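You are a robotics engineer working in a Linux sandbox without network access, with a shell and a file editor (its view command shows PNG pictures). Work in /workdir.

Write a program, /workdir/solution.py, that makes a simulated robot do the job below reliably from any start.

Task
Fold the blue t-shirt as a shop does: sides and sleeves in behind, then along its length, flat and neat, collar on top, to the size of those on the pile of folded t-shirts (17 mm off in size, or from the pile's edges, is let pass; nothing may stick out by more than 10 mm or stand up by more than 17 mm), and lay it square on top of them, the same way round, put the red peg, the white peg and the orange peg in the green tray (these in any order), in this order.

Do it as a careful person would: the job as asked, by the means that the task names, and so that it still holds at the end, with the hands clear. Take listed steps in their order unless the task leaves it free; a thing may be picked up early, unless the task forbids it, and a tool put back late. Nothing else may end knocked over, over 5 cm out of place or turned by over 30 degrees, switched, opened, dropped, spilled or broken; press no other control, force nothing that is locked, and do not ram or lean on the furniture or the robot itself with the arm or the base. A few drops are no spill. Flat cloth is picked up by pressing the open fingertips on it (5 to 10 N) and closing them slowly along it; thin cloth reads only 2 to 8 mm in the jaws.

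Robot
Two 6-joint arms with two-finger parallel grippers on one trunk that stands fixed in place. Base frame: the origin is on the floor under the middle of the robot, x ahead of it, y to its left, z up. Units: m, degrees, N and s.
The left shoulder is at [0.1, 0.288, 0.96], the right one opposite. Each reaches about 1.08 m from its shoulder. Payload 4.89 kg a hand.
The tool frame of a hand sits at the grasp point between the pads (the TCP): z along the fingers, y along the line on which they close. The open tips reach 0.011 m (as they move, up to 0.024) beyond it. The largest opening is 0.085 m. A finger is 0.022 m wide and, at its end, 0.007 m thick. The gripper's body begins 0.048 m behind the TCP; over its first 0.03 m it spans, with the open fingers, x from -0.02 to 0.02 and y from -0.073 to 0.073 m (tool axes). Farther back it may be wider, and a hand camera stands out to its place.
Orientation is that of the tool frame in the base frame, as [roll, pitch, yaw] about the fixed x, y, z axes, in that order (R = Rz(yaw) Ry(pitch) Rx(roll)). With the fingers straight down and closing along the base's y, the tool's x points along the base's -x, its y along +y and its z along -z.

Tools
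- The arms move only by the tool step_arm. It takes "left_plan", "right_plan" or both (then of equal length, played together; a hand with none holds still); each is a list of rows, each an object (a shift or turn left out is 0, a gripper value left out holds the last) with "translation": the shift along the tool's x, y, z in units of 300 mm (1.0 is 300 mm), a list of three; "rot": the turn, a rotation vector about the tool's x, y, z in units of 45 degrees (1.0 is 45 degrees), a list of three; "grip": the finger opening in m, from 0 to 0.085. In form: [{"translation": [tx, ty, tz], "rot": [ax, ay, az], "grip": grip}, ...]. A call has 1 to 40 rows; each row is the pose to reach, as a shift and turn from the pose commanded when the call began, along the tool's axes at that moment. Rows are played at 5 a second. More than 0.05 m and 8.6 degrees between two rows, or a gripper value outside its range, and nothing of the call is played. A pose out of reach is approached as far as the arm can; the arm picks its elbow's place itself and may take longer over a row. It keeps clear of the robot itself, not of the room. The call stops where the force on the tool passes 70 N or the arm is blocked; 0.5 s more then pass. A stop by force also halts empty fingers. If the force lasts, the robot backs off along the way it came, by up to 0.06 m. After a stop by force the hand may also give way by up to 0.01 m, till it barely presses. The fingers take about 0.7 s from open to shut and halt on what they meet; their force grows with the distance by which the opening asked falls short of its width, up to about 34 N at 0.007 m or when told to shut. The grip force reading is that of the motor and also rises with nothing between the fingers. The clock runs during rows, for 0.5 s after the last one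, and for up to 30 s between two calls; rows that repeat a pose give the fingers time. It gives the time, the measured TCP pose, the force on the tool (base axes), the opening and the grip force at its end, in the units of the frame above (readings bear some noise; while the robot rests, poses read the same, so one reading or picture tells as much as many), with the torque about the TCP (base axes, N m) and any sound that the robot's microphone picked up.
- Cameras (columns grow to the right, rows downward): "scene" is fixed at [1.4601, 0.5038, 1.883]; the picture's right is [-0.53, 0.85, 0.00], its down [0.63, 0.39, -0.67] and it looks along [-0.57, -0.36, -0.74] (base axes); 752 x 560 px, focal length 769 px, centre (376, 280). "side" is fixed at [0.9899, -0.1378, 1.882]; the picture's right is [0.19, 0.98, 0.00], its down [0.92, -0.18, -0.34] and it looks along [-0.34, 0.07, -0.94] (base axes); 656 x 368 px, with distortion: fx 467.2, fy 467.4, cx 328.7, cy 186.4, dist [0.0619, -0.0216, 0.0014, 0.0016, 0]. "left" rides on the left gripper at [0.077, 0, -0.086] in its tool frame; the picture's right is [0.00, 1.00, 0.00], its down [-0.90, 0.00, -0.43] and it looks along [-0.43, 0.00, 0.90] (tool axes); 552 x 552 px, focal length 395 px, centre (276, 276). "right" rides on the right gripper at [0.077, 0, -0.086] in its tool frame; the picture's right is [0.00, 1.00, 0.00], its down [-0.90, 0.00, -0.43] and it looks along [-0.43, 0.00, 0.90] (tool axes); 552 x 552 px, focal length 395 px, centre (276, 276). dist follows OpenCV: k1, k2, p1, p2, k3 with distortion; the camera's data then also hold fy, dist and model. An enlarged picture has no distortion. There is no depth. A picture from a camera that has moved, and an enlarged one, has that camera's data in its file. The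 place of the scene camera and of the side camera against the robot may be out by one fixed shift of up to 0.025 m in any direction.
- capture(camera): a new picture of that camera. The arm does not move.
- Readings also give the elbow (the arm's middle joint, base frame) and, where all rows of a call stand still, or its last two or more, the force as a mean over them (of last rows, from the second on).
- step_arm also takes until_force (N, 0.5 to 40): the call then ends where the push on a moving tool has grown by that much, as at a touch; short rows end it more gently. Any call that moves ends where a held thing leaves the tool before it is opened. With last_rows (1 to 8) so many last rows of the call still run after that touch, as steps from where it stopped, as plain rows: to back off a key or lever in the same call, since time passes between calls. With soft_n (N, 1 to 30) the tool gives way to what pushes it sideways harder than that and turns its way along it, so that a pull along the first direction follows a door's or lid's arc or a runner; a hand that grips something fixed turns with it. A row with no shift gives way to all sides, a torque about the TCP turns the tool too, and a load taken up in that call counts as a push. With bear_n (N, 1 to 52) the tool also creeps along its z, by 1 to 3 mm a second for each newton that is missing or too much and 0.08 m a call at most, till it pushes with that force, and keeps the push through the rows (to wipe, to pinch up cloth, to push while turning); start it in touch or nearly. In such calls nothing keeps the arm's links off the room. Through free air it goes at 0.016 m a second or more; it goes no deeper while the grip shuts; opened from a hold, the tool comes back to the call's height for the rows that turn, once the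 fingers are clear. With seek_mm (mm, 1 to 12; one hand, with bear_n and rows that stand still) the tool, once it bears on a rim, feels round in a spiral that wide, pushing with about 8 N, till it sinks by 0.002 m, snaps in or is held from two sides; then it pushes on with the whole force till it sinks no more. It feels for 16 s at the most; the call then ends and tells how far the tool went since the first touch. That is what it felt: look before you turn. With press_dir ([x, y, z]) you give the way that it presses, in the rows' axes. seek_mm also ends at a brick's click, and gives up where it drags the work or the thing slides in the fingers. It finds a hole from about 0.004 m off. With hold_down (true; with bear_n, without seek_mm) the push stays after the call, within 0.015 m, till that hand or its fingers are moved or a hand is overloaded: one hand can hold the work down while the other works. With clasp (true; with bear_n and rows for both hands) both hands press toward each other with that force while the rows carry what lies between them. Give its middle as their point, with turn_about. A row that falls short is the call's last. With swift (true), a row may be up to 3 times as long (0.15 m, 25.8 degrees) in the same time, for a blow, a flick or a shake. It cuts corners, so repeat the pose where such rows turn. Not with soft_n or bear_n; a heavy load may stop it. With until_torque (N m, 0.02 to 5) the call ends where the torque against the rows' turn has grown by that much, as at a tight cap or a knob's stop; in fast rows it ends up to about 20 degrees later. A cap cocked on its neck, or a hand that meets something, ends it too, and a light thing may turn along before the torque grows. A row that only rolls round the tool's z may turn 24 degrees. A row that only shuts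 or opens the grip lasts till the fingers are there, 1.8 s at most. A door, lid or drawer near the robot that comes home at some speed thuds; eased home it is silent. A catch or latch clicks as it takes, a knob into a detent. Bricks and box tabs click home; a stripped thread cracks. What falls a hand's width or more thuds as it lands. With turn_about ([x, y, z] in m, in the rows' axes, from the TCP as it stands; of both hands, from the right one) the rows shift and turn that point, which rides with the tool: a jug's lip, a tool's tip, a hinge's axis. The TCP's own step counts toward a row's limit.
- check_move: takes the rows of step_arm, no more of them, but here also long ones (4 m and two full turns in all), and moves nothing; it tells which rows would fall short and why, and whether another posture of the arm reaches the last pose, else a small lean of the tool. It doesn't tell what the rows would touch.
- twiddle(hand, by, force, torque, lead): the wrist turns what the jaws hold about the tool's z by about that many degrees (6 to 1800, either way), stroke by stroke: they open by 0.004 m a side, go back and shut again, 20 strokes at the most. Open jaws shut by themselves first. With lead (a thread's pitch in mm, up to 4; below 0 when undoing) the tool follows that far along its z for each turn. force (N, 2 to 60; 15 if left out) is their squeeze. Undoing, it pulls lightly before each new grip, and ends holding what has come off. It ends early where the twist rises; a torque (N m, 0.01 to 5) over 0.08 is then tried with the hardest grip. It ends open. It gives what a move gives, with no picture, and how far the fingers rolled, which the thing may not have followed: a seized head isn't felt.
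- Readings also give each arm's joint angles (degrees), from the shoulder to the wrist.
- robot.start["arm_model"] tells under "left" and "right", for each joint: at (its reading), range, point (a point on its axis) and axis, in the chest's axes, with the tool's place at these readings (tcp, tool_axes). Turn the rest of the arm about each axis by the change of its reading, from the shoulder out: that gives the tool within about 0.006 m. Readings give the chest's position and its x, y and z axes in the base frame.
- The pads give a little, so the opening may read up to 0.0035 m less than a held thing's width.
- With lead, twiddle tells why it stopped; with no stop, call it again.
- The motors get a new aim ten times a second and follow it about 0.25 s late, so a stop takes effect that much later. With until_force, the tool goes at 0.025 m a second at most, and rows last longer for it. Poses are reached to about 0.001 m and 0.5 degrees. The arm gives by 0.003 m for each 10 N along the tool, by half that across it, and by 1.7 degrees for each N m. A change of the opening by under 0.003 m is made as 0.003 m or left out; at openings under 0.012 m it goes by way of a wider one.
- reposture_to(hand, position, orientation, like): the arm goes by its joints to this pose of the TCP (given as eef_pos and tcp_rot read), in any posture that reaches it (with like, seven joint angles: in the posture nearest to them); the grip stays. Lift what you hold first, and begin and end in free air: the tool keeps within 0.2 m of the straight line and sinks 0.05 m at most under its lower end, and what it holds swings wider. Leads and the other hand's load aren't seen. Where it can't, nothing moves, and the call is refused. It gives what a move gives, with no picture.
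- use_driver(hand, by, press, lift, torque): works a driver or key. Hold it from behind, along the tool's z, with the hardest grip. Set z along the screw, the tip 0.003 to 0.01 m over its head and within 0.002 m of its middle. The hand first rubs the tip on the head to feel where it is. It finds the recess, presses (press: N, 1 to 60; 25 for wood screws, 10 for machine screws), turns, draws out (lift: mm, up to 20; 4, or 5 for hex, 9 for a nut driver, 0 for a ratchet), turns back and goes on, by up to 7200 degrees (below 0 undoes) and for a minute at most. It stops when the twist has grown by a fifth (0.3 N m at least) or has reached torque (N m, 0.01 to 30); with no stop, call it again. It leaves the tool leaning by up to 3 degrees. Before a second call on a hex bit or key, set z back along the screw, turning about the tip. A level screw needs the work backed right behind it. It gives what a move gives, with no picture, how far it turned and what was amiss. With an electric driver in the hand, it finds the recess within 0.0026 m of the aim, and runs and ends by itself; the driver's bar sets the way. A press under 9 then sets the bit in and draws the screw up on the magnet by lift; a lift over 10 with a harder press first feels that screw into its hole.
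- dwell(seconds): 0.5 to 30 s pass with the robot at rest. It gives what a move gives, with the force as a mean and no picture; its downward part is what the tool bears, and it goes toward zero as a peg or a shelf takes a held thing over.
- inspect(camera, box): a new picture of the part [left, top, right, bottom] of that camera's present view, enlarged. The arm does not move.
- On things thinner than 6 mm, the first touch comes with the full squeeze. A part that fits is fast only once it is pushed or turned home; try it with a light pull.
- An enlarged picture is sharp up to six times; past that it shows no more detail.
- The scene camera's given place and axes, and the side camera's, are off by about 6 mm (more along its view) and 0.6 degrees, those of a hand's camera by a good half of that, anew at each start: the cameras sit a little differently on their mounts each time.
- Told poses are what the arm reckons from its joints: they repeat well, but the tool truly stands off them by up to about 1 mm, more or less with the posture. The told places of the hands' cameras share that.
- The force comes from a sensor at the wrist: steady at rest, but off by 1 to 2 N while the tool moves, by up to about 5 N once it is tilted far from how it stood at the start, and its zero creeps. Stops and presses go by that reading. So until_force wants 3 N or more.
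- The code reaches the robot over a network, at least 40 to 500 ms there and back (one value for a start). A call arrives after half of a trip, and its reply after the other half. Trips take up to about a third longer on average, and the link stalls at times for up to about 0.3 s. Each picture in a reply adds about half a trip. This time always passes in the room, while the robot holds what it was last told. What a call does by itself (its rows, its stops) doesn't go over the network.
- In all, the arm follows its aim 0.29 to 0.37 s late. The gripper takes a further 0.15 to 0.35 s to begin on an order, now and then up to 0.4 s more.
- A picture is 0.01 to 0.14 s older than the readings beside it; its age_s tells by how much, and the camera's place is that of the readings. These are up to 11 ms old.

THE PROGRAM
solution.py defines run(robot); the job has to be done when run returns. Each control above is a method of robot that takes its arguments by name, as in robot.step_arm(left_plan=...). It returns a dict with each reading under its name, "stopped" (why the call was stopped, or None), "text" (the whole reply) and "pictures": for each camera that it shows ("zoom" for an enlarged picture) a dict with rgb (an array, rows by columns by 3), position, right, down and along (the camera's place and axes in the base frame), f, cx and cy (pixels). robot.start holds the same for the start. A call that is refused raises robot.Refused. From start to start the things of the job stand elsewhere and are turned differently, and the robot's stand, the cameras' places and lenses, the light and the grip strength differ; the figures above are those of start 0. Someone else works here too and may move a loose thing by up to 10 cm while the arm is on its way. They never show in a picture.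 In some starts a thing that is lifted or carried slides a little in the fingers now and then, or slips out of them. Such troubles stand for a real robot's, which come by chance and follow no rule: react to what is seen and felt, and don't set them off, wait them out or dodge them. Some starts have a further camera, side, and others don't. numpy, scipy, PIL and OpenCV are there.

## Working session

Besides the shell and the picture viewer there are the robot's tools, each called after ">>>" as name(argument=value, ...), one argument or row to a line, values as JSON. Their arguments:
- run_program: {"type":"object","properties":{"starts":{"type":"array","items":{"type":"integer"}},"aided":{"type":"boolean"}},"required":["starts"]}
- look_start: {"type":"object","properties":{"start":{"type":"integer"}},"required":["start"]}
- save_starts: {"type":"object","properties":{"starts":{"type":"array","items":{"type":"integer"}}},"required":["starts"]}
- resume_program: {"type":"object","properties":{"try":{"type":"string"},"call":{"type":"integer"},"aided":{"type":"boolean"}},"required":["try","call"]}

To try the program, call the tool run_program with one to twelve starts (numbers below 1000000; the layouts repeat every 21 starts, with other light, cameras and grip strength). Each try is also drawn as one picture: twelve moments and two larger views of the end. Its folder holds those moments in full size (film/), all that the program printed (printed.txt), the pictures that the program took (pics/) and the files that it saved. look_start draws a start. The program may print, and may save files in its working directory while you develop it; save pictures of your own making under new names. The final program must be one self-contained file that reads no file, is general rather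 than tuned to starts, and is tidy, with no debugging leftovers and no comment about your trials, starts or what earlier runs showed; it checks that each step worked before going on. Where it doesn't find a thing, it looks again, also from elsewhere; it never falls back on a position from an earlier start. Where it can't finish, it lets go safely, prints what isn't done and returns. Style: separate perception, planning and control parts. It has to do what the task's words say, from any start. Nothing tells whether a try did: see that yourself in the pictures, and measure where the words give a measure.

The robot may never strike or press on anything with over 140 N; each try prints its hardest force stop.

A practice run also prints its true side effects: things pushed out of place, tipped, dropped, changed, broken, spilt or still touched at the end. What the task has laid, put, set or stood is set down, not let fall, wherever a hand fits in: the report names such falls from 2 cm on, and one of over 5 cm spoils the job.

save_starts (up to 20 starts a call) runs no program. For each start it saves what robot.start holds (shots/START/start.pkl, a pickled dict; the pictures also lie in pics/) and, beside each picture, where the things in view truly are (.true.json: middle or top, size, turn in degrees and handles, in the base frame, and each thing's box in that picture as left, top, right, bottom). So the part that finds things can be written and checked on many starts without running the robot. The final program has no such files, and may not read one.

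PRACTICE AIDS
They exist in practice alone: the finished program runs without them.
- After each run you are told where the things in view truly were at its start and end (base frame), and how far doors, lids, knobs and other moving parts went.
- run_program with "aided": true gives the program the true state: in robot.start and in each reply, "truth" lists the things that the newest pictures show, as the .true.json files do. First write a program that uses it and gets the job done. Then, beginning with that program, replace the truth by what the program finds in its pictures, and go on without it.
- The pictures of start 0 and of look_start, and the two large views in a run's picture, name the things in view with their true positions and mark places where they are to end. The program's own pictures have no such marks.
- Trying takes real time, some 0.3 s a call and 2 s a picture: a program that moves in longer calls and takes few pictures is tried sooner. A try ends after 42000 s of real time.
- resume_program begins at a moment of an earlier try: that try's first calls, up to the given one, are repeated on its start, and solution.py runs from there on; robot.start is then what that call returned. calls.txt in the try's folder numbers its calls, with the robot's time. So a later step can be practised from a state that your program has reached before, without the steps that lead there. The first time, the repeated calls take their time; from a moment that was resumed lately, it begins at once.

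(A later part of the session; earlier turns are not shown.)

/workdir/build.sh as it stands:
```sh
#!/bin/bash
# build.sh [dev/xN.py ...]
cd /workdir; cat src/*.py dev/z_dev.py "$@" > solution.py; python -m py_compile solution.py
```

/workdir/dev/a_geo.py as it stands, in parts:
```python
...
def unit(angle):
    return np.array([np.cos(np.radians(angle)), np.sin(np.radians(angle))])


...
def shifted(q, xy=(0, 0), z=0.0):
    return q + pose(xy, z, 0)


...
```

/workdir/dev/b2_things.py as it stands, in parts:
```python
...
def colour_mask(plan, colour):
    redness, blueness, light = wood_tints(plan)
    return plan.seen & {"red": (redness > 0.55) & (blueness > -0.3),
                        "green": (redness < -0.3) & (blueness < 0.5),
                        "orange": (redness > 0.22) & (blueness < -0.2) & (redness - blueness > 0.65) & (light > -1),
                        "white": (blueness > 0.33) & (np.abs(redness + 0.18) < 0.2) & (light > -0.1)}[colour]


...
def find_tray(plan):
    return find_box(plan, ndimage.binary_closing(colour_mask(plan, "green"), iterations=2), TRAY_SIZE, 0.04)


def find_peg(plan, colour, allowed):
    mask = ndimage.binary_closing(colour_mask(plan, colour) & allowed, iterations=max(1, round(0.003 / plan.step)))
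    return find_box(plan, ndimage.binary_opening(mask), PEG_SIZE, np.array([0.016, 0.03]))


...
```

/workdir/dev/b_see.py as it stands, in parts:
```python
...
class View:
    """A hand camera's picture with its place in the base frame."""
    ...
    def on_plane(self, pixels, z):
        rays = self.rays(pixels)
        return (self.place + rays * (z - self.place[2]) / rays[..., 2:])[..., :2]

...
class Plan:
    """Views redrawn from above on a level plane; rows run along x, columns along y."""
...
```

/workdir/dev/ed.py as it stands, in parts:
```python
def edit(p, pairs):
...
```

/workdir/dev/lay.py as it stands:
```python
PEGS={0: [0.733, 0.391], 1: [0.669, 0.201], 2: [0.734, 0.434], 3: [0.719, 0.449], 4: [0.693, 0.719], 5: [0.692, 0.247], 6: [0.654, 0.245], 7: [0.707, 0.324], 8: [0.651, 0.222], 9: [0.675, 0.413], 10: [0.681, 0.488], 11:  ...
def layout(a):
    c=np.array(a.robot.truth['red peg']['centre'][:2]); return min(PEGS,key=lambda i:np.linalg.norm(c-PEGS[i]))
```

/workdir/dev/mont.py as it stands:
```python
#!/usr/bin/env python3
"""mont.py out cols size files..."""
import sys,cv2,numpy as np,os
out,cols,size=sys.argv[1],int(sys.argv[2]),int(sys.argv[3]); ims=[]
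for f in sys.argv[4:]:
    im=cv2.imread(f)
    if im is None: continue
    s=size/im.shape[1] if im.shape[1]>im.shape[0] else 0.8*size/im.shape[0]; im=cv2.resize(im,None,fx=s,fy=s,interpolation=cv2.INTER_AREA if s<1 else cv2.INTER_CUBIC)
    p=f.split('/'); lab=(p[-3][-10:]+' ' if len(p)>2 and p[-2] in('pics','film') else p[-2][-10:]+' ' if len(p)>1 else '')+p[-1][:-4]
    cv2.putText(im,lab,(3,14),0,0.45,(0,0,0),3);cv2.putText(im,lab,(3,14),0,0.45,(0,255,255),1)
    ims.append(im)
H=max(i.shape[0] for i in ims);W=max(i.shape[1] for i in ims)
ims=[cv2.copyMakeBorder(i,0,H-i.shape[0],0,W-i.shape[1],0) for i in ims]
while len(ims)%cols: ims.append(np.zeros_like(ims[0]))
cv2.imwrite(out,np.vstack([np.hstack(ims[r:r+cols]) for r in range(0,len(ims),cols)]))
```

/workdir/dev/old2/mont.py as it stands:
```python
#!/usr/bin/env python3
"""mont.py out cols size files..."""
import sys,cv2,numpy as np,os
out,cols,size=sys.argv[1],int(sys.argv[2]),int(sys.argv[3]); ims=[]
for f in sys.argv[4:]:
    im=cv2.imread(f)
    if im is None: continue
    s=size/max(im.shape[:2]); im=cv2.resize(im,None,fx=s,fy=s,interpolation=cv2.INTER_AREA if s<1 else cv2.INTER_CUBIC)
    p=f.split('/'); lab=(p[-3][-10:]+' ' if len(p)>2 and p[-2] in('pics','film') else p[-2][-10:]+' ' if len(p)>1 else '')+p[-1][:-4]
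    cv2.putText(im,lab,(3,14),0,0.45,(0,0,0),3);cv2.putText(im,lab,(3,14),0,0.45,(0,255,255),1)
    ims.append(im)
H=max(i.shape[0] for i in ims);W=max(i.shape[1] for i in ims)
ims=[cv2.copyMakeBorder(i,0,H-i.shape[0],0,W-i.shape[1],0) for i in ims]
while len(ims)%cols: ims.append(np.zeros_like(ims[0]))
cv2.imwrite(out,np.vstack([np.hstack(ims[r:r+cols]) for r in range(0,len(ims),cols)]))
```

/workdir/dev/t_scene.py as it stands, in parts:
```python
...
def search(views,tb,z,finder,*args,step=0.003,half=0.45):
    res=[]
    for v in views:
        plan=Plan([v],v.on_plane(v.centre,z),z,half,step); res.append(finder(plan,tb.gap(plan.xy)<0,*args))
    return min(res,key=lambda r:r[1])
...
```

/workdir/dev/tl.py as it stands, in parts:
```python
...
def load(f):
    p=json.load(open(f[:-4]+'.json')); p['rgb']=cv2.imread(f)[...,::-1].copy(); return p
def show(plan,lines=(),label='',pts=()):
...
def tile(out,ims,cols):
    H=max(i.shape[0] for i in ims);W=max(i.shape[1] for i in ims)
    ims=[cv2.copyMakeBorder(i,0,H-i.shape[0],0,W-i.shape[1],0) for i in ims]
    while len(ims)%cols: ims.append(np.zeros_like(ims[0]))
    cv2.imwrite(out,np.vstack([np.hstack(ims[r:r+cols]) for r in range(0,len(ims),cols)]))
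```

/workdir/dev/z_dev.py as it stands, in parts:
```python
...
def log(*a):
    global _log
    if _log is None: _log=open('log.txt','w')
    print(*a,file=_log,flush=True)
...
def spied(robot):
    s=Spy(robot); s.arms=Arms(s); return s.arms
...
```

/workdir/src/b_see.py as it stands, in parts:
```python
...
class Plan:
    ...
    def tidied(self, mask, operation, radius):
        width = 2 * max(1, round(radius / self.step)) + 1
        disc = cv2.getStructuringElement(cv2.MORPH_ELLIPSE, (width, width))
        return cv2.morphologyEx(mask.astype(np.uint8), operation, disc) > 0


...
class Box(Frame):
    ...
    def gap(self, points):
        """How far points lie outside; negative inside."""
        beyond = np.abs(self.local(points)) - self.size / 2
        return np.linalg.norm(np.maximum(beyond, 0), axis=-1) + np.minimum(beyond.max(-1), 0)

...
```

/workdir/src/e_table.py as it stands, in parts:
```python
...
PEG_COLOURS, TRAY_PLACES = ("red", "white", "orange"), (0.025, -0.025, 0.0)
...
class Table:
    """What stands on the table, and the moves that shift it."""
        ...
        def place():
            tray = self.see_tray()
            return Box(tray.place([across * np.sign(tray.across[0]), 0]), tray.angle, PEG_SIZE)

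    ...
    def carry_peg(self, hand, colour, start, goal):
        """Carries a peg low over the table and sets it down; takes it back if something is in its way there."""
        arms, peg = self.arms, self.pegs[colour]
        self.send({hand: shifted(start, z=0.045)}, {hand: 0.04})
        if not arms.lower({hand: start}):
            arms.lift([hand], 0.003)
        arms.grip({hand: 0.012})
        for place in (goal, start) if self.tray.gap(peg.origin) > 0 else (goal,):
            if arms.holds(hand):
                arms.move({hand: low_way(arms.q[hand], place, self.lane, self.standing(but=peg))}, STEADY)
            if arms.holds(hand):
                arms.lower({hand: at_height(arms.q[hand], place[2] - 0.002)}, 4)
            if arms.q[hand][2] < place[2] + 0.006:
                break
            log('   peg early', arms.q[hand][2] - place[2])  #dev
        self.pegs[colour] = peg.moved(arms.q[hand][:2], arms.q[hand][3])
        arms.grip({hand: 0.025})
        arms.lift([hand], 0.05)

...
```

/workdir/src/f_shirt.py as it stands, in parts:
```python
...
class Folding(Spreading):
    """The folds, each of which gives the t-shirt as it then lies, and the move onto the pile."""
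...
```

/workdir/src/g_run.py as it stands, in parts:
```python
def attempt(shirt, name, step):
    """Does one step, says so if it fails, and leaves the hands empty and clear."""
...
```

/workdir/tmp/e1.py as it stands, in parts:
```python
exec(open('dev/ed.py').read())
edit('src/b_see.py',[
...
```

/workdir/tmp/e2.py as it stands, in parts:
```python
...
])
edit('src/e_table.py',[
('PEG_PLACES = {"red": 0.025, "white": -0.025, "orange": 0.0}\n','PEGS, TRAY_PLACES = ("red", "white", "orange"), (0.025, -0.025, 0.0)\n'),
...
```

```bash
cd /workdir && python - <<'EOF'
import re,glob,collections
for f in sorted(glob.glob('runs/0[23]*/log.txt')):
    L=open(f).read().split('\n')
    for p,a,b in zip(L[:-2],L[1:-1],L[2:]):
        m=re.search(r'\| [lr] \[ *\S+ +\S+ +(\S+?) *\].* w0\.01(4[7-9]|5)',a)
        if m and re.search(r'1r .* w0\.02[45]',b) and a.count('|')==1 and float(m[1])>0.7515: print(f[5:-8],p.split('|')[-1][:62],'||',a[:120])
EOF
```

```text
028_start42  r [ 0.732 -0.539  0.792] [-90   0   0] F[-0.2  0.4  0.2] w0.0 || #318 t621+2.5 3r R3781 | r [ 0.732 -0.538  0.758] [-90   0   0] F[0.8 0.5 1.4] w0.0147 stopped in row 3 (right hand): th
028_start43  r [ 0.682 -0.74   0.791] [-90   0   0] F[ 0.3  1.4 -0.6] w0.0 || #286 t524+2.4 3r R3220 | r [ 0.682 -0.74   0.758] [-90   0   0] F[-0.3  1.1  1.9] w0.0148 stopped in row 3 (right hand):
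028_start45  r [ 0.727 -0.438  0.791] [-90   0   0] F[-0.3  0.1 -1.1] w0.0 || #286 t588+2.5 3r R3568 | r [ 0.728 -0.438  0.758] [-90   0   0] F[ 0.2  0.6 -0.5] w0.0148 stopped in row 3 (right hand):
028_start46  l [ 0.677 -0.208  0.792] [-86   0   0] F[-0.7  0.1  0.2] w0.0 || #268 t595+2.8 3r R3744 | l [ 0.677 -0.208  0.758] [-86   0   0] F[-1.4  0.2  2.4] w0.0152 stopped in row 3 (left hand): 
028_start47  r [ 0.67  -0.696  0.791] [-90   0   0] F[0.5 0.6 0.1] w0.0152 || #293 t546+2.3 3r R3159 | r [ 0.67  -0.696  0.758] [-90   0   0] F[-0.5  0.9  2. ] w0.0152 stopped in row 3 (right hand):
028_start51  l [ 0.656 -0.002  0.771] [0 0 0] F[ 0.1  1.  -0.8] w0.0149   || #293 t569+1.9 2r R3476 | l [ 0.657 -0.002  0.753] [0 0 0] F[ 0.5 -0.5  0.3] w0.0149 stopped in row 2 (left hand): the fo
028_start53  l [ 0.767 -0.269  0.798] [-83   3 -24] F[-0.1  0.4  1.1] w0.0 || #237 t525+2.7 3r R4100 | l [ 0.767 -0.269  0.754] [-83   3 -24] F[0.1 0.  1.9] w0.0148  
028_start53  l [ 0.716 -0.275  0.796] [-83   3 -24] F[-0.1  0.5  1.1] w0.0 || #253 t557+2.8 3r R4125 | l [ 0.716 -0.274  0.754] [-83   3 -24] F[0.3 0.1 1.9] w0.0148 stopped in row 3 (left hand): the
028_start53  l [ 0.743 -0.271  0.796] [-83   3 -24] F[0.  0.5 1.1] w0.0148 || #269 t590+2.7 3r R4153 | l [ 0.743 -0.271  0.761] [-83   3 -24] F[-0.2  0.2  2.2] w0.0148 stopped in row 3 (left hand): 
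028_start54  r [ 0.676 -0.742  0.792] [-90   0   0] F[ 1.1  0.2 -0.5] w0.0 || #423 t867+2.6 3r R4740 | r [ 0.676 -0.742  0.759] [-90   0   0] F[ 1.  -0.2  1.6] w0.0147 stopped in row 3 (right hand):
028_start55  r [ 0.679 -0.788  0.792] [-90   0   0] F[ 1.  -0.3 -0.4] w0.0 || #475 t876+2.4 3r R6509 | r [ 0.679 -0.788  0.759] [-90   0   0] F[ 0.7 -0.4  2.3] w0.0147 stopped in row 3 (right hand):
028_start56  r [ 0.678 -0.74   0.792] [-90   0   0] F[-0.6  0.6 -0.8] w0.0 || #414 t882+2.7 3r R6117 | r [ 0.679 -0.74   0.759] [-90   0   0] F[-0.6  0.2  1. ] w0.0159 stopped in row 3 (right hand):
028_start59  r [ 0.682 -0.49   0.791] [-90   0   0] F[ 0.1  0.2 -0.2] w0.0 || #372 t674+2.4 3r R4151 | r [ 0.683 -0.49   0.759] [-90   0   0] F[ 1.2 -0.2  0.9] w0.0151 stopped in row 3 (right hand):
028_start61  r [ 0.678 -0.793  0.791] [-90   0   0] F[-0.1  0.9  0.2] w0.0 || #271 t520+2.4 3r R3481 | r [ 0.677 -0.793  0.758] [-90   0   0] F[-0.4  0.6  2.1] w0.0147 stopped in row 3 (right hand):
029_start63  r [ 0.731 -0.541  0.789] [-90   0   0] F[0.8 0.2 0.1] w0.0147 || #893 t1451+2.4 3r R10491 | r [ 0.732 -0.542  0.758] [-90   0   0] F[ 0.8 -0.5  1.1] w0.0147 stopped in row 3 (right hand
029_start65  r [ 0.733 -0.444  0.79 ] [-90   0   0] F[ 0.3 -0.8  0.5] w0.0 || #360 t661+2.3 3r R6301 | r [ 0.734 -0.444  0.759] [-90   0   0] F[ 0.2 -0.3  0.8] w0.0151 stopped in row 3 (right hand):
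029_start67  l [ 0.709 -0.189  0.787] [-90   0   0] F[-1.4  1.1  0.6] w0.0 || #600 t1226+2.0 3r R10371 | l [ 0.709 -0.189  0.768] [-90   0   0] F[-1.1  1.2  2.8] w0.0149 stopped in row 3 (left hand)
029_start67  l [ 0.688 -0.33   0.791] [-81   4 -23] F[0.5 1.5 0.6] w0.0152 || #628 t1279+2.8 3r R10621 | l [ 0.689 -0.33   0.752] [-81   4 -23] F[1.2 1.4 2.8] w0.0152 stopped in row 3 (left hand): t
029_start69  r [ 0.649 -0.474  0.78 ] [0 0 0] F[-0.7 -0.6 -0.6] w0.0149   || #74 t116+2.0 2r R151 | r [ 0.648 -0.473  0.755] [0 0 0] F[-0.5 -0.7  0.6] w0.0149 stopped in row 2 (right hand): the for
029_start69  r [ 0.677 -0.687  0.788] [-90   0   0] F[-1.  -0.9 -0.3] w0.0 || #401 t803+2.2 3r R6835 | r [ 0.677 -0.687  0.758] [-90   0   0] F[-1.9 -0.4  1.5] w0.0149 stopped in row 3 (right hand):
029_start70  r [ 0.73  -0.64   0.787] [-90   0   0] F[ 0.7  0.4 -0.5] w0.0 || #433 t844+2.4 3r R8262 | r [ 0.731 -0.64   0.757] [-90   0   0] F[0.1 0.4 1. ] w0.0149 stopped in row 3 (right hand): th
029_start71  r [ 0.678 -0.691  0.788] [-90   0   0] F[-1.7 -0.4  0.3] w0.0 || #396 t755+2.3 3r R7635 | r [ 0.678 -0.69   0.759] [-90   0   0] F[-1.3 -0.5  1.1] w0.0151 stopped in row 3 (right hand):
029_start73  l [0.652 0.627 0.77 ] [0 0 0] F[ 0.3 -0.6 -0.5] w0.0152   || #33 t59+1.7 2r R80 | l [0.652 0.628 0.754] [0 0 0] F[ 0.7 -0.6  0.5] w0.0152 stopped in row 2 (left hand): the force on 
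029_start74  l [ 0.757 -0.237  0.794] [-90   0 -24] F[-0.5  0.7 -0.6] w0.0 || #218 t413+2.5 3r R5545 | l [ 0.758 -0.237  0.757] [-90   0 -24] F[-0.7  0.6  0.9] w0.015 stopped in row 3 (left hand): t
029_start74  l [ 0.707 -0.238  0.791] [-90   0 -12] F[-0.2  0.5 -0.5] w0.0 || #234 t443+2.5 3r R5573 | l [ 0.708 -0.238  0.753] [-90   0 -12] F[-0.6  0.8  0.6] w0.015 stopped in row 3 (left hand): t
029_start74  l [ 0.733 -0.237  0.791] [-90   0 -12] F[-0.8  1.  -0.5] w0.0 || #250 t471+2.3 3r R5602 | l [ 0.734 -0.237  0.761] [-90   0 -12] F[-1.1 -0.2  0.5] w0.0153 stopped in row 3 (left hand): 
029_start78  r [ 0.682 -0.691  0.788] [-90   0   0] F[-0.1  0.2  0.5] w0.0 || #533 t1050+2.4 3r R9501 | r [ 0.682 -0.692  0.758] [-90   0   0] F[-0.7 -0.3  1.8] w0.0152 stopped in row 3 (right hand)
029_start79  r [ 0.684 -0.792  0.788] [-90   0   0] F[ 0.  -0.3  0.5] w0.0 || #513 t946+2.2 3r R8827 | r [ 0.683 -0.792  0.758] [-90   0   0] F[-0.2  0.4  1.8] w0.0152 stopped in row 3 (right hand):
029_start81  l [0.649 0.504 0.77 ] [0 0 0] F[ 1.3 -0.5  1.9] w0.0148   || #22 t38+1.1 2r R55 | l [0.649 0.504 0.769] [0 0 0] F[ 0.4  0.2 -1.2] w0.0151 stopped in row 1 (left hand): the force on 
029_start81  l [0.649 0.544 0.77 ] [0 0 0] F[ 0.8 -0.5 -0.2] w0.0148   || #33 t58+1.5 2r R84 | l [0.649 0.543 0.761] [0 0 0] F[0.1 0.6 1. ] w0.0148 stopped in row 2 (left hand): the force on the
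030_start84  r [ 0.726 -0.54   0.793] [-90   0   0] F[-0.2 -0.2 -1.4] w0.0 || #507 t1065+2.7 3r R7015 | r [ 0.727 -0.54   0.758] [-90   0   0] F[-0.1 -1.  -0.5] w0.0148 stopped in row 3 (right hand)
030_start85  r [ 0.678 -0.744  0.794] [-90   0   0] F[ 0.1  0.7 -0.3] w0.0 || #275 t587+2.7 3r R3675 | r [ 0.679 -0.745  0.759] [-90   0   0] F[0.3 0.6 1.2] w0.0148 stopped in row 3 (right hand): th
030_start86  r [ 0.734 -0.437  0.793] [-89   0   0] F[ 0.1  0.1 -1. ] w0.0 || #329 t635+2.5 3r R3915 | r [ 0.735 -0.438  0.758] [-89   0   0] F[-0.3 -0.5  0.9] w0.0151 stopped in row 3 (right hand):
030_start87  r [ 0.736 -0.44   0.792] [-90   0   0] F[ 0.2 -0.5 -1.1] w0.0 || #424 t919+2.7 3r R5546 | r [ 0.738 -0.44   0.758] [-90   0   0] F[ 0.5 -1.3  1.1] w0.0152 stopped in row 3 (right hand):
030_start88  l [ 0.666 -0.187  0.794] [-91   0   0] F[0.3 0.2 0.1] w0.0148 || #225 t435+2.6 3r R3396 | l [ 0.667 -0.187  0.754] [-91   0   0] F[0.1 0.4 1.5] w0.0148 stopped in row 3 (left hand): the
030_start88  l [ 0.689 -0.189  0.793] [-90   0   0] F[-0.5 -0.1  0.5] w0.0 || #242 t471+2.5 3r R3427 | l [ 0.69  -0.189  0.758] [-90   0   0] F[-0.3  0.6  1.7] w0.0148 stopped in row 3 (left hand): 
030_start89  r [ 0.655 -0.471  0.774] [0 0 0] F[ 0.5 -0.2 -0.3] w0.0148   || #38 t64+1.8 2r R66 | r [ 0.655 -0.471  0.756] [0 0 0] F[ 1.1 -1.   0.1] w0.0148 stopped in row 2 (right hand): the force
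030_start89  r [ 0.688 -0.692  0.793] [-90   0   0] F[-0.9 -0.5 -0.3] w0.0 || #454 t851+2.4 3r R5372 | r [ 0.688 -0.692  0.758] [-90   0   0] F[-0.2  0.2  0.8] w0.0148 stopped in row 3 (right hand):
030_start90  r [ 0.65  -0.477  0.785] [0 0 0] F[ 0.1  0.5 -0.2] w0.0152   || #34 t62+2.3 3r R67 | r [ 0.65  -0.477  0.755] [0 0 0] F[0.  0.3 0.7] w0.0148 stopped in row 3 (right hand): the force on
030_start91  r [ 0.724 -0.64   0.793] [-90   0   0] F[-0.4  0.3 -0.1] w0.0 || #296 t551+2.5 3r R3585 | r [ 0.724 -0.64   0.758] [-90   0   0] F[-0.5  0.1  1.9] w0.0148 stopped in row 3 (right hand):
030_start92  r [ 0.689 -0.692  0.794] [-90   0   0] F[-0.8  0.2  0.9] w0.0 || #298 t615+2.5 3r R3773 | r [ 0.688 -0.691  0.758] [-90   0   0] F[-1.1  0.3  2.8] w0.0147 stopped in row 3 (right hand):
030_start94  r [ 0.673 -0.389  0.793] [90  0  0] F[-0.3  0.3  0.1] w0.0148 || #309 t635+2.6 3r R3972 | r [ 0.673 -0.389  0.758] [90  0  0] F[-0.4 -0.4  2.4] w0.0148 stopped in row 3 (right hand): th
030_start95  l [ 0.755 -0.242  0.8  ] [-90   0 -24] F[ 0.8  0.8 -0.1] w0.0 || #535 t1049+2.7 3r R8435 | l [ 0.755 -0.243  0.756] [-90   0 -24] F[0.4 1.2 3.3] w0.0148  
030_start95  l [ 0.702 -0.24   0.796] [-90   0 -12] F[0.5 0.3 0.2] w0.0148 || #551 t1078+2.7 3r R8473 | l [ 0.702 -0.24   0.752] [-90   0 -12] F[ 0.1 -0.3  3.2] w0.0148  
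030_start95  l [ 0.724 -0.24   0.796] [-89   0 -12] F[0.4 0.8 0.2] w0.0148 || #567 t1108+2.6 3r R8509 | l [ 0.725 -0.24   0.76 ] [-89   0 -12] F[0.1 0.4 1.8] w0.0148 stopped in row 3 (left hand): th
```

```bash
cd /workdir && cat > /tmp/e.py <<'EOF'
exec(open('dev/ed.py').read())
edit('src/e_table.py',[('if arms.q[hand][2] < place[2] + 0.006:','if arms.q[hand][2] < place[2] + 0.014:'),
('place[2] - 0.002)}, 4)','place[2] - 0.002)}, 5)')])
EOF
python /tmp/e.py && cat > dev/x10.py <<'EOF'

def run(robot):
    a = spied(robot); t = Table(a); sh = Folding(t)
    rng = np.random.default_rng(int(abs(robot.start['left_eef_pos'][0]) * 1e4))
    bad = {c: rng.choice([-1, 1]) * rng.uniform(0.03, 0.04) for c in PEG_COLOURS if rng.random() < 0.7}
    log('bad', bad)
    carry = t.carry_peg
    def off(hand, colour, start, goal):
        if colour in bad and t.tray.gap(goal[:2]) < 0:
            start = shifted(start, bad.pop(colour) * unit(start[3])); log('   OFF-CENTRE', colour)
        carry(hand, colour, start, goal)
    t.carry_peg = off
    attempt(sh, 'pegs', t.fill_tray)
EOF
./build.sh dev/lay.py dev/res.py dev/x10.py
```

```text
(no output)
```

>>> run_program(
  starts=[0,3,4,7,11,13],
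)

```text
start 0: the program ran to its end; ended at 300 s after 174 calls; force stops 0; side effects: none; picture: runs/031_start0/film.png
truly, at the start (base frame, m): blue t-shirt middle [0.955, 0.29, 0.775], its own corners (two of the hem, then the upper outer ends) [[1.0, 0.264, 0.747], [0.935, 0.277, 0.747], [0.867, 0.279, 0.747], [1.024, 0.32, 0.747]], the middle of its top edge [0.902, 0.311, 0.768], 20% lying open; red peg middle [0.733, 0.391, 0.748], turned -5.0 degrees; peg dish top [0.73, -0.54, 0.744], turned -90.0 degrees; white peg middle [0.71, 0.256, 0.748], turned -8.0 degrees; orange peg middle [0.808, 0.061, 0.748], turned 2.0 degrees
truly, at the end (base frame, m): blue t-shirt middle [0.955, 0.29, 0.775], its own corners (two of the hem, then the upper outer ends) [[1.0, 0.264, 0.747], [0.935, 0.277, 0.747], [0.867, 0.279, 0.747], [1.024, 0.32, 0.747]], the middle of its top edge [0.902, 0.311, 0.768], 20% lying open; red peg middle [0.725, -0.542, 0.752], turned -91.0 degrees; peg dish top [0.728, -0.543, 0.744], turned -91.0 degrees; white peg middle [0.698, -0.547, 0.752], turned -92.0 degrees; orange peg middle [0.753, -0.541, 0.752], turned -91.0 degrees; green tray middle [0.728, -0.543, 0.757], turned -91.0 degrees

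start 3: the program ran to its end; ended at 201 s after 111 calls; force stops 0; side effects: none; picture: runs/031_start3/film.png
truly, at the start (base frame, m): blue t-shirt middle [0.968, 0.371, 0.775], its own corners (two of the hem, then the upper outer ends) [[1.013, 0.345, 0.747], [0.949, 0.359, 0.747], [0.88, 0.361, 0.747], [1.037, 0.401, 0.747]], the middle of its top edge [0.915, 0.392, 0.768], 20% lying open; red peg middle [0.719, 0.449, 0.748], turned -3.0 degrees; peg dish top [0.73, -0.44, 0.744], turned -90.0 degrees; white peg middle [0.699, 0.401, 0.748], turned 3.0 degrees; orange peg middle [0.743, 0.192, 0.748], turned -125.0 degrees
truly, at the end (base frame, m): blue t-shirt middle [0.968, 0.371, 0.775], its own corners (two of the hem, then the upper outer ends) [[1.013, 0.345, 0.747], [0.949, 0.359, 0.747], [0.88, 0.361, 0.747], [1.037, 0.401, 0.747]], the middle of its top edge [0.915, 0.392, 0.768], 20% lying open; red peg middle [0.728, -0.439, 0.752], turned -93.0 degrees; peg dish top [0.729, -0.438, 0.744], turned -89.0 degrees; white peg middle [0.701, -0.44, 0.752], turned -91.0 degrees; orange peg middle [0.764, -0.44, 0.752], turned -82.0 degrees; green tray middle [0.729, -0.438, 0.757], turned -89.0 degrees

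start 4: the program ran to its end; ended at 329 s after 141 calls; force stops 0; side effects: none; picture: runs/031_start4/film.png
truly, at the start (base frame, m): blue t-shirt middle [0.905, 0.592, 0.775], its own corners (two of the hem, then the upper outer ends) [[0.952, 0.569, 0.747], [0.887, 0.578, 0.747], [0.819, 0.576, 0.747], [0.973, 0.625, 0.747]], the middle of its top edge [0.851, 0.609, 0.768], 21% lying open; red peg middle [0.693, 0.719, 0.748], turned 66.0 degrees; peg dish top [0.68, -0.19, 0.744], turned -90.0 degrees; white peg middle [0.665, 0.61, 0.748], turned 17.0 degrees; orange peg middle [0.707, 0.486, 0.748], turned -101.0 degrees; green tray middle [0.68, -0.19, 0.757], turned -90.0 degrees
truly, at the end (base frame, m): blue t-shirt middle [0.905, 0.592, 0.775], its own corners (two of the hem, then the upper outer ends) [[0.952, 0.569, 0.747], [0.887, 0.578, 0.747], [0.819, 0.576, 0.747], [0.973, 0.625, 0.747]], the middle of its top edge [0.851, 0.609, 0.768], 21% lying open; red peg middle [0.688, -0.201, 0.752], turned -90.0 degrees; peg dish top [0.682, -0.195, 0.744], turned -90.0 degrees; white peg middle [0.66, -0.194, 0.752], turned -87.0 degrees; orange peg middle [0.715, -0.197, 0.752], turned 90.0 degrees

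start 7: the program ran to its end; ended at 168 s after 102 calls; force stops 0; side effects: none; picture: runs/031_start7/film.png
truly, at the start (base frame, m): blue t-shirt middle [0.951, 0.151, 0.775], its own corners (two of the hem, then the upper outer ends) [[1.002, 0.141, 0.747], [0.937, 0.133, 0.747], [0.872, 0.114, 0.747], [1.008, 0.201, 0.747]], the middle of its top edge [0.894, 0.154, 0.768], 20% lying open; red peg middle [0.707, 0.324, 0.748], turned 123.0 degrees; peg dish top [0.73, -0.64, 0.744], turned -90.0 degrees; white peg middle [0.704, 0.193, 0.748], turned 11.0 degrees; orange peg middle [0.701, 0.1, 0.748], turned -42.0 degrees
truly, at the end (base frame, m): blue t-shirt middle [0.951, 0.151, 0.775], its own corners (two of the hem, then the upper outer ends) [[1.002, 0.141, 0.747], [0.937, 0.133, 0.747], [0.872, 0.114, 0.747], [1.008, 0.201, 0.747]], the middle of its top edge [0.894, 0.154, 0.768], 20% lying open; red peg middle [0.725, -0.648, 0.752], turned 90.0 degrees; peg dish top [0.726, -0.647, 0.744], turned -90.0 degrees; white peg middle [0.695, -0.649, 0.752], turned -90.0 degrees; orange peg middle [0.763, -0.647, 0.752], turned -88.0 degrees; green tray middle [0.726, -0.647, 0.757], turned -90.0 degrees

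start 11: the program ran to its end; ended at 129 s after 79 calls; force stops 0; side effects: none; picture: runs/031_start11/film.png
truly, at the start (base frame, m): blue t-shirt middle [0.95, 0.536, 0.775], its own corners (two of the hem, then the upper outer ends) [[0.995, 0.51, 0.747], [0.93, 0.524, 0.747], [0.862, 0.527, 0.747], [1.02, 0.564, 0.747]], the middle of its top edge [0.897, 0.558, 0.768], 20% lying open; red peg middle [0.715, 0.6, 0.748], turned -18.0 degrees; peg dish top [0.73, -0.24, 0.744], turned -90.0 degrees; white peg middle [0.696, 0.542, 0.748], turned 0.0 degrees; orange peg middle [0.717, 0.467, 0.748], turned -79.0 degrees
truly, at the end (base frame, m): blue t-shirt middle [0.95, 0.536, 0.775], its own corners (two of the hem, then the upper outer ends) [[0.995, 0.51, 0.747], [0.93, 0.524, 0.747], [0.862, 0.527, 0.747], [1.02, 0.564, 0.747]], the middle of its top edge [0.897, 0.558, 0.768], 20% lying open; red peg middle [0.722, -0.245, 0.752], turned -89.0 degrees; peg dish top [0.728, -0.24, 0.744], turned -90.0 degrees; white peg middle [0.696, -0.248, 0.752], turned -90.0 degrees; orange peg middle [0.765, -0.233, 0.752], turned -86.0 degrees

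start 13: the program ran to its end; ended at 161 s after 83 calls; force stops 0; side effects: none; picture: runs/031_start13/film.png
truly, at the start (base frame, m): blue t-shirt middle [0.901, 0.025, 0.775], its own corners (two of the hem, then the upper outer ends) [[0.947, 0.001, 0.747], [0.882, 0.011, 0.747], [0.814, 0.011, 0.747], [0.969, 0.057, 0.747]], the middle of its top edge [0.847, 0.044, 0.768], 20% lying open; red peg middle [0.694, 0.081, 0.748], turned 74.0 degrees; peg dish top [0.68, -0.79, 0.744], turned -90.0 degrees; white peg middle [0.667, -0.006, 0.748], turned -12.0 degrees; orange peg middle [0.679, -0.102, 0.748], turned 159.0 degrees; wicker basket middle [0.902, 0.019, 0.775], turned -4.0 degrees; green tray middle [0.68, -0.79, 0.757], turned -90.0 degrees
truly, at the end (base frame, m): blue t-shirt middle [0.901, 0.025, 0.775], its own corners (two of the hem, then the upper outer ends) [[0.947, 0.001, 0.747], [0.882, 0.011, 0.747], [0.814, 0.011, 0.747], [0.969, 0.057, 0.747]], the middle of its top edge [0.847, 0.044, 0.768], 20% lying open; red peg middle [0.673, -0.811, 0.752], turned -90.0 degrees; peg dish top [0.677, -0.814, 0.744], turned -90.0 degrees; white peg middle [0.645, -0.837, 0.752], turned -88.0 degrees; orange peg middle [0.701, -0.831, 0.752], turned 89.0 degrees
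```

```bash
cd /workdir && for s in 0 3 4 7 11 13; do echo "== $s"; grep -E "^bad|OFF-C|early|slide|NOT DONE|found .* peg|thud|found tray" runs/031_start$s/log.txt | cut -c1-150 | sed 's/   found //; s/ peg / /' | tr '\n' ';' | cut -c1-2200; echo; done
```

```text
== 0
bad {'red': np.float64(-0.033008110032203906), 'orange': np.float64(-0.0379786222185369)};tray [ 0.727 -0.541] -90.0;orange [0.806 0.059] 0.0;   OFF-CENTRE orange;   early 0.04323696953826561;   early 0.047236969538265616;tray [ 0.728 -0.542] -90.0;orange [ 0.765 -0.419] -63.4;tray [ 0.727 -0.544] 88.4;orange [ 0.75  -0.542] -90.0;tray [ 0.727 -0.544] 88.3;white [0.706 0.255] -5.6;tray [ 0.725 -0.544] 88.2;white [ 0.697 -0.549] -90.0;tray [ 0.725 -0.544] 88.3;red [0.731 0.394] -3.6;tray [ 0.725 -0.544] 88.2;red [ 0.705 -0.001] 0.0;   OFF-CENTRE red;tray [ 0.725 -0.545] 88.3;red [ 1.033 -0.331] -14.0;   slide red 0.07;tray [ 0.725 -0.544] 88.3;orange [ 0.75  -0.543] -90.0;white [ 0.695 -0.549] 88.1;red [ 1.035 -0.328] -17.2;tray [ 0.725 -0.544] 88.4;red [ 0.725 -0.578] 87.7;   early 0.014036999999999966;tray [ 0.725 -0.544] 88.0;red [ 0.723 -0.544] -90.0;orange [ 0.75  -0.543] -90.0;white [ 0.695 -0.549] 88.1;red [ 0.723 -0.543] -90.0;

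== 3
bad {'red': np.float64(-0.03937273547600185), 'orange': np.float64(0.03796917106656513)};tray [ 0.73  -0.443] -90.0;orange [0.743 0.191] 56.3;   OFF-CENTRE orange;tray [ 0.731 -0.442] -90.0;orange [ 0.756 -0.404] -90.0;   early 0.023764030461687735;tray [ 0.732 -0.441] -90.0;orange [ 0.765 -0.444] -84.3;tray [ 0.732 -0.441] -90.0;white [0.701 0.399] 1.2;tray [ 0.732 -0.442] -90.0;white [ 0.709 -0.   ] 0.0;tray [ 0.73 -0.44] -90.0;white [ 0.703 -0.443] -90.0;tray [ 0.729 -0.44 ] -90.0;red [0.723 0.449] -2.6;tray [ 0.73 -0.44] -90.0;red [ 0.709 -0.001] 0.0;   OFF-CENTRE red;tray [ 0.729 -0.44 ] -90.0;red [ 0.716 -0.056] -8.3;tray [ 0.73 -0.44] -89.2;red [ 0.729 -0.441] 87.9;orange [ 0.762 -0.442] -83.1;white [ 0.701 -0.442] -90.0;red [ 0.729 -0.441] 88.6;

== 4
bad {'red': np.float64(0.03343681225594416), 'white': np.float64(-0.031952521593908614)};tray [ 0.682 -0.193] -90.0;orange [0.705 0.486] 80.4;   slide orange 0.04000000000000001;tray [ 0.682 -0.193] -90.0;orange [0.668 0.494] 78.3;tray [ 0.684 -0.193] -90.0;orange [ 0.709 -0.197] 89.0;tray [ 0.683 -0.193] -90.0;white [0.663 0.61 ] 17.7;   OFF-CENTRE white;tray [ 0.684 -0.199] -90.0;white [ 0.66  -0.232] -90.0;   early 0.022336908614890016;tray [ 0.684 -0.198] -90.0;white [ 0.664 -0.196] -81.9;tray [ 0.685 -0.197] -90.0;red [0.693 0.719] 64.6;   OFF-CENTRE red;   early 0.014137274153381174;tray [ 0.684 -0.198] -90.0;red [0.693 0.721] 63.4;   early 0.015037152308207236;tray [ 0.684 -0.197] -90.0;red [0.696 0.722] 63.4;   slide red 0.013000000000000029;tray [ 0.685 -0.198] -90.0;red [0.685 0.726] 63.4;   early 0.014037030461548694;tray [ 0.684 -0.198] -90.0;red [0.68  0.726] 63.4;tray [ 0.684 -0.198] -90.0;red [ 0.689 -0.203] -90.0;orange [ 0.715 -0.199] 89.1;white [ 0.66  -0.196] -87.8;red [ 0.689 -0.204] -90.0;

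== 7
bad {'red': np.float64(0.031390848230628106), 'white': np.float64(0.031109878870790576)};tray [ 0.729 -0.64 ] -90.0;orange [0.698 0.099] -43.0;tray [ 0.73 -0.64] -90.0;orange [ 0.751 -0.641] -90.0;tray [ 0.729 -0.639] -90.0;white [0.701 0.193] 10.0;   OFF-CENTRE white;tray [ 0.729 -0.64 ] -90.0;white [ 0.702 -0.606] -90.0;tray [ 0.728 -0.645] -90.0;white [ 0.701 -0.647] -90.0;tray [ 0.728 -0.644] -90.0;red [0.71  0.324] -57.3;tray [ 0.729 -0.645] -90.0;red [0.706 0.002] 0.0;   OFF-CENTRE red;tray [ 0.728 -0.645] -90.0;red [ 0.726 -0.608] -90.0;tray [ 0.725 -0.646] -90.0;red [ 0.723 -0.647] -90.0;orange [ 0.76  -0.647] -90.0;white [ 0.693 -0.648] -90.0;red [ 0.724 -0.647] -90.0;

== 11
bad {'white': np.float64(0.03412384153101939), 'orange': np.float64(0.03377178648793811)};tray [ 0.728 -0.243] -90.0;orange [0.717 0.471] -76.8;   OFF-CENTRE orange;tray [ 0.728 -0.243] -90.0;orange [ 0.748 -0.214] -90.0;tray [ 0.729 -0.243] -90.0;white [0.696 0.546] 0.0;   OFF-CENTRE white;tray [ 0.727 -0.244] -90.0;white [ 0.699 -0.209] -90.0;tray [ 0.726 -0.243] -90.0;white [ 0.697 -0.252] -90.0;tray [ 0.726 -0.243] -90.0;red [0.715 0.604] -18.4;tray [ 0.727 -0.243] -90.0;red [ 0.72  -0.248] -88.4;orange [ 0.761 -0.236] -87.0;white [ 0.693 -0.251] -90.0;red [ 0.72  -0.249] -90.0;

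== 13
bad {'red': np.float64(-0.03473230069599876), 'white': np.float64(-0.03488478388144692), 'orange': np.float64(-0.03361089063469659)};tray [ 0.678 -0.79 ] -90.0;orange [ 0.678 -0.101] -21.8;   OFF-CENTRE orange;tray [ 0.677 -0.804] 88.1;orange [ 0.697 -0.827] 88.8;tray [ 0.677 -0.803] 88.3;white [ 0.664 -0.006] -13.3;   OFF-CENTRE white;tray [ 0.675 -0.814] -90.0;white [ 0.646 -0.838] 88.5;tray [ 0.675 -0.813] -90.0;red [0.693 0.082] 73.1;   OFF-CENTRE red;   early 0.015238949516844569;tray [ 0.675 -0.814] -90.0;red [0.692 0.082] 71.9;tray [ 0.675 -0.814] -90.0;red [ 0.671 -0.811] -90.0;orange [ 0.697 -0.83 ] 88.0;white [ 0.642 -0.837] -88.9;red [ 0.671 -0.812] -90.0;
```

```bash
cd /workdir && n=$(grep -n "OFF-CENTRE red" runs/031_start0/log.txt | cut -d: -f1); grep -n "found pile" runs/031_start0/log.txt; tail -n +$n runs/031_start0/log.txt | grep -E "PIC|found|slide|w0.01" | cut -c1-150 | head -60; python dev/mont.py /tmp/m.png 4 450 $(ls runs/031_start0/v*_the_red_peg.png | sed -n 3,10p)
```

```text
15:   found pile [ 1.022 -0.429] 162.7
#73 t140+2.5 1r R175 | r [ 0.675 -0.001  0.745] [0 0 0] F[1.  0.3 1.1] w0.0188  
#74 t144+3.8 13r R181 | r [ 0.725 -0.545  0.793] [-92   0   0] F[0.6 0.5 0.6] w0.0188  
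#75 t146+2.8 3r R186 | r [ 0.726 -0.545  0.759] [-92   0   0] F[1.4 0.1 2.2] w0.0188 stopped in row 3 (right hand): the force on the tool changed by a
#79 PIC right the_tray
   found tray [ 0.725 -0.545] 88.3
#81 PIC right the_red_peg
#83 PIC right the_red_peg
   found red peg [ 1.033 -0.331] -14.0
   slide peg red 0.07
#89 PIC right the_tray
   found tray [ 0.725 -0.544] 88.3
#91 PIC right the_red_peg
#93 PIC right the_red_peg
#95 PIC right the_red_peg
#97 PIC left scan
#98 PIC right scan
#100 PIC left scan
#101 PIC right scan
#103 PIC left scan
#104 PIC right scan
#106 PIC left scan
#107 PIC right scan
#109 PIC left scan
#110 PIC right scan
#112 PIC left scan
#113 PIC right scan
#115 PIC right the_orange_peg
   found orange peg [ 0.75  -0.543] -90.0
#117 PIC right the_white_peg
   found white peg [ 0.695 -0.549] 88.1
#119 PIC right the_red_peg
#121 PIC right the_red_peg
#123 PIC right the_red_peg
#125 PIC left scan
#126 PIC right scan
#128 PIC left scan
#129 PIC right scan
#131 PIC left scan
#132 PIC right scan
#134 PIC right the_red_peg
#136 PIC right the_red_peg
   found red peg [ 1.035 -0.328] -17.2
#138 PIC right the_tray
   found tray [ 0.725 -0.544] 88.4
#140 PIC right the_red_peg
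#142 PIC right the_red_peg
#144 PIC right the_red_peg
#146 PIC left scan
#147 PIC right scan
#149 PIC left scan
#150 PIC right scan
#152 PIC left scan
#153 PIC right scan
#155 PIC right the_red_peg
   found red peg [ 0.725 -0.578] 87.7
#159 t279+2.0 1r R347 | r [ 0.727 -0.579  0.765] [-92   0   0] F[0.  0.  0.6] w0.0148  
#160 t280+1.5 2r R350 | r [ 0.725 -0.545  0.813] [-92   0   0] F[0.8 0.4 0.3] w0.0148  
#161 t284+3.3 4r R356 | r [ 0.725 -0.545  0.764] [-92   0   0] F[ 0.9 -0.7  0.5] w0.0148 stopped in row 4 (right hand): the force on the tool changed 
#165 PIC right the_tray
   found tray [ 0.725 -0.544] 88.0
```

View /tmp/m.png

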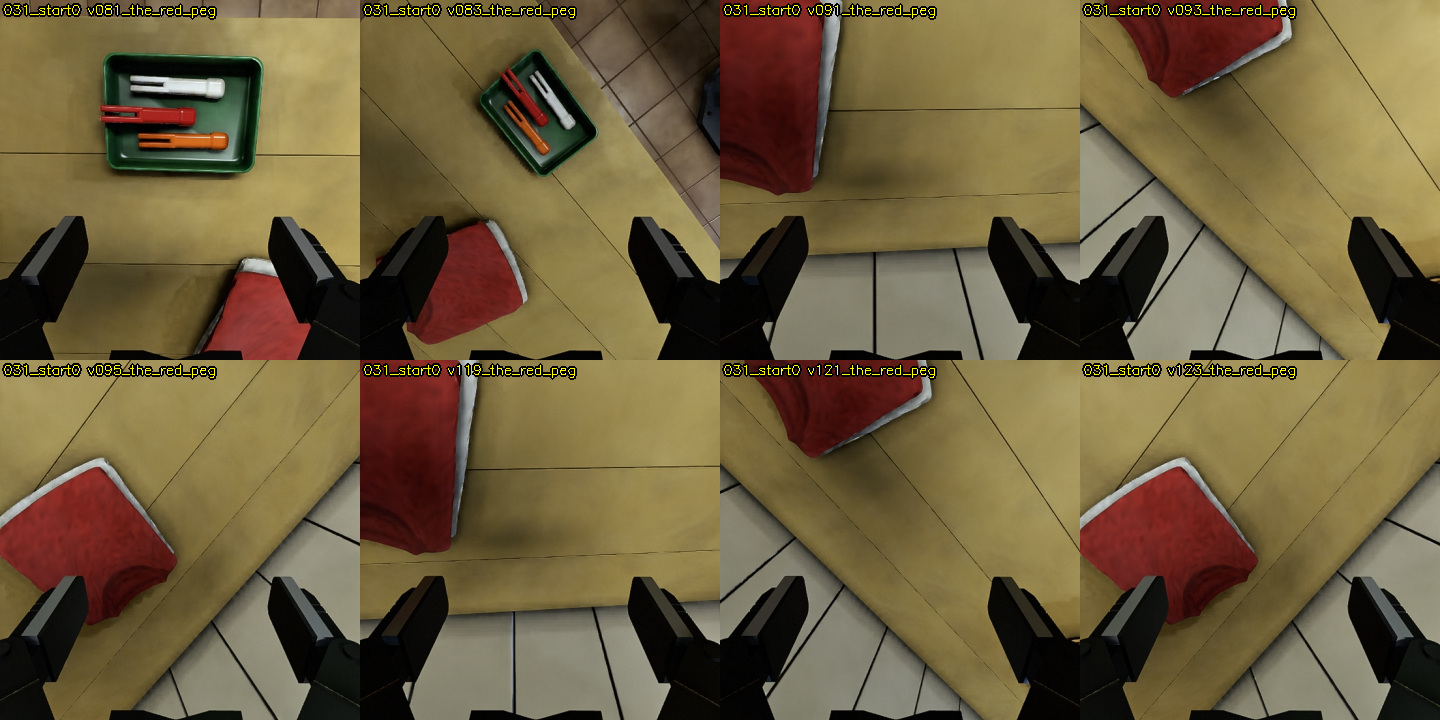

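```bash
cd /workdir && cat > /tmp/p.py <<'EOF'
exec(open('/workdir/dev/tl.py').read())
def log(*a): pass
ims=[]
for f in sys.argv[1:]:
    p=load(f); v=View(p,np.array(p['gains'])); z=0.752
    c=find_tray(Plan([v],v.on_plane(v.centre,z),0.771,0.3),True)[0].origin
    plan=Plan([v],c,z,0.26,0.0015); s=slice(110,236)
    ims.append(cv2.resize(show(plan)[s,s],None,fx=3,fy=3))
    for col in ('red','orange','white'):
        m=colour_mask(plan,col); t=plan.tidied(plan.tidied(m, cv2.MORPH_CLOSE, 0.004), cv2.MORPH_OPEN, 0.002)
        b,miss=find_peg(plan,True,col); print(f,col,b and (b.origin,b.size),miss)
        ims.append(cv2.resize(np.dstack([m*255,m*255,t*255]).astype('u1')[::-1,::-1][s,s],None,fx=3,fy=3,interpolation=0))
tile('/tmp/m.png',ims,4)
EOF
python /tmp/p.py runs/031_start0/v081_the_red_peg.png runs/031_start0/v083_the_red_peg.png; cat dev/t_peg.py | head -40
```

```text
runs/031_start0/v081_the_red_peg.png red (array([ 0.728, -0.579]), array([0.028, 0.099])) 0.5632260762458073
runs/031_start0/v081_the_red_peg.png orange (array([ 0.751, -0.542]), array([0.018, 0.096])) 0.06250000000000006
runs/031_start0/v081_the_red_peg.png white (array([ 0.695, -0.548]), array([0.018, 0.096])) 0.06370375628992717
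runs/031_start0/v083_the_red_peg.png red None 1.0
runs/031_start0/v083_the_red_peg.png orange (array([ 0.752, -0.545]), array([0.018, 0.098])) 0.08003905296791068
runs/031_start0/v083_the_red_peg.png white (array([ 0.696, -0.551]), array([0.017, 0.095])) 0.15186436790847116
exec(open('/workdir/dev/tl.py').read())
fs=sorted(glob.glob('/workdir/runs/01[6-9]*/v*_peg.png')+glob.glob('/workdir/runs/02*/v*_peg.png')+glob.glob('/workdir/runs/01[6-9]*/v00[2-9]_scan.png'))
S={c:[] for c in('red','white','orange','wood','wicker')}; bad=0; n=0; errs=[]
for f in fs:
    p=load(f)
    if 'gains' not in p or not p.get('all'): continue
    if 'scan' in f:
        g=[load(x) for x in sorted(glob.glob(os.path.dirname(f)+'/v01[0-9]_the*.png'))]; k=int(f[-12:-9]) in (2,5,8)
        p['gains']=g[0 if k else 1].get('gains',1) if len(g)>1 else 1
    v=View(p,np.array(p['gains'])); T={t['name']:t for t in p['all']}
    for c in ('red','white','orange'):
        t=T.get(c+' peg')
        if not t or t['centre'][2]>0.75 or t['centre'][2]<0.74: continue
        b=Box(t['centre'],t['yaw'],PEG_SIZE); u=v.project(np.c_[b.corners(),np.full(4,0.752)]).astype(int)
        if u.min()<2 or u.max()>549 or not v.clear()[u[:,1],u[:,0]].all(): continue
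        plan=Plan([v],b.origin+[0.03,0.03],0.752,0.26,0.0015 if 'peg' in f else 0.002)
        edge=0.63 if any(f'start{k}/' in f for k in(0,2,3,7,11)) else 0.58
        box,m=find_peg(plan,plan.xy[...,0]>edge,c); n+=1
        if box is None or norm(box.origin-b.origin)>0.012: bad+=1; print('BAD',f[14:],c,round(m,2),box and box.origin-b.origin)
        else: errs.append((m,norm(box.origin-b.origin),abs(wrap(box.angle-b.angle,180))))
        r,g,bl=channels(plan.rgb); hue=(g-bl)/np.maximum(r-bl,1); gap=b.gap(plan.xy); w=(gap>0.015)&(gap<0.03)&plan.seen; ins=(gap<-0.004)&(r>0.5*np.median(r[w]))
        S[c].append([*np.percentile(hue[ins],[15,85]),np.percentile(((r-bl)/r)[ins],15),np.median(r[ins])/np.median(r[w])]); S['wood'].append([*np.percentile(hue[w],[15,85]),np.percentile(((r-bl)/r)[w],15),1])
print(n,'bad',bad,np.percentile(errs,[50,95,100],axis=0))
if len(sys.argv)>1:
  for c in S:
    if S[c]: print(c,np.percentile(S[c],[0,5,50,95,100],axis=0).T)
```

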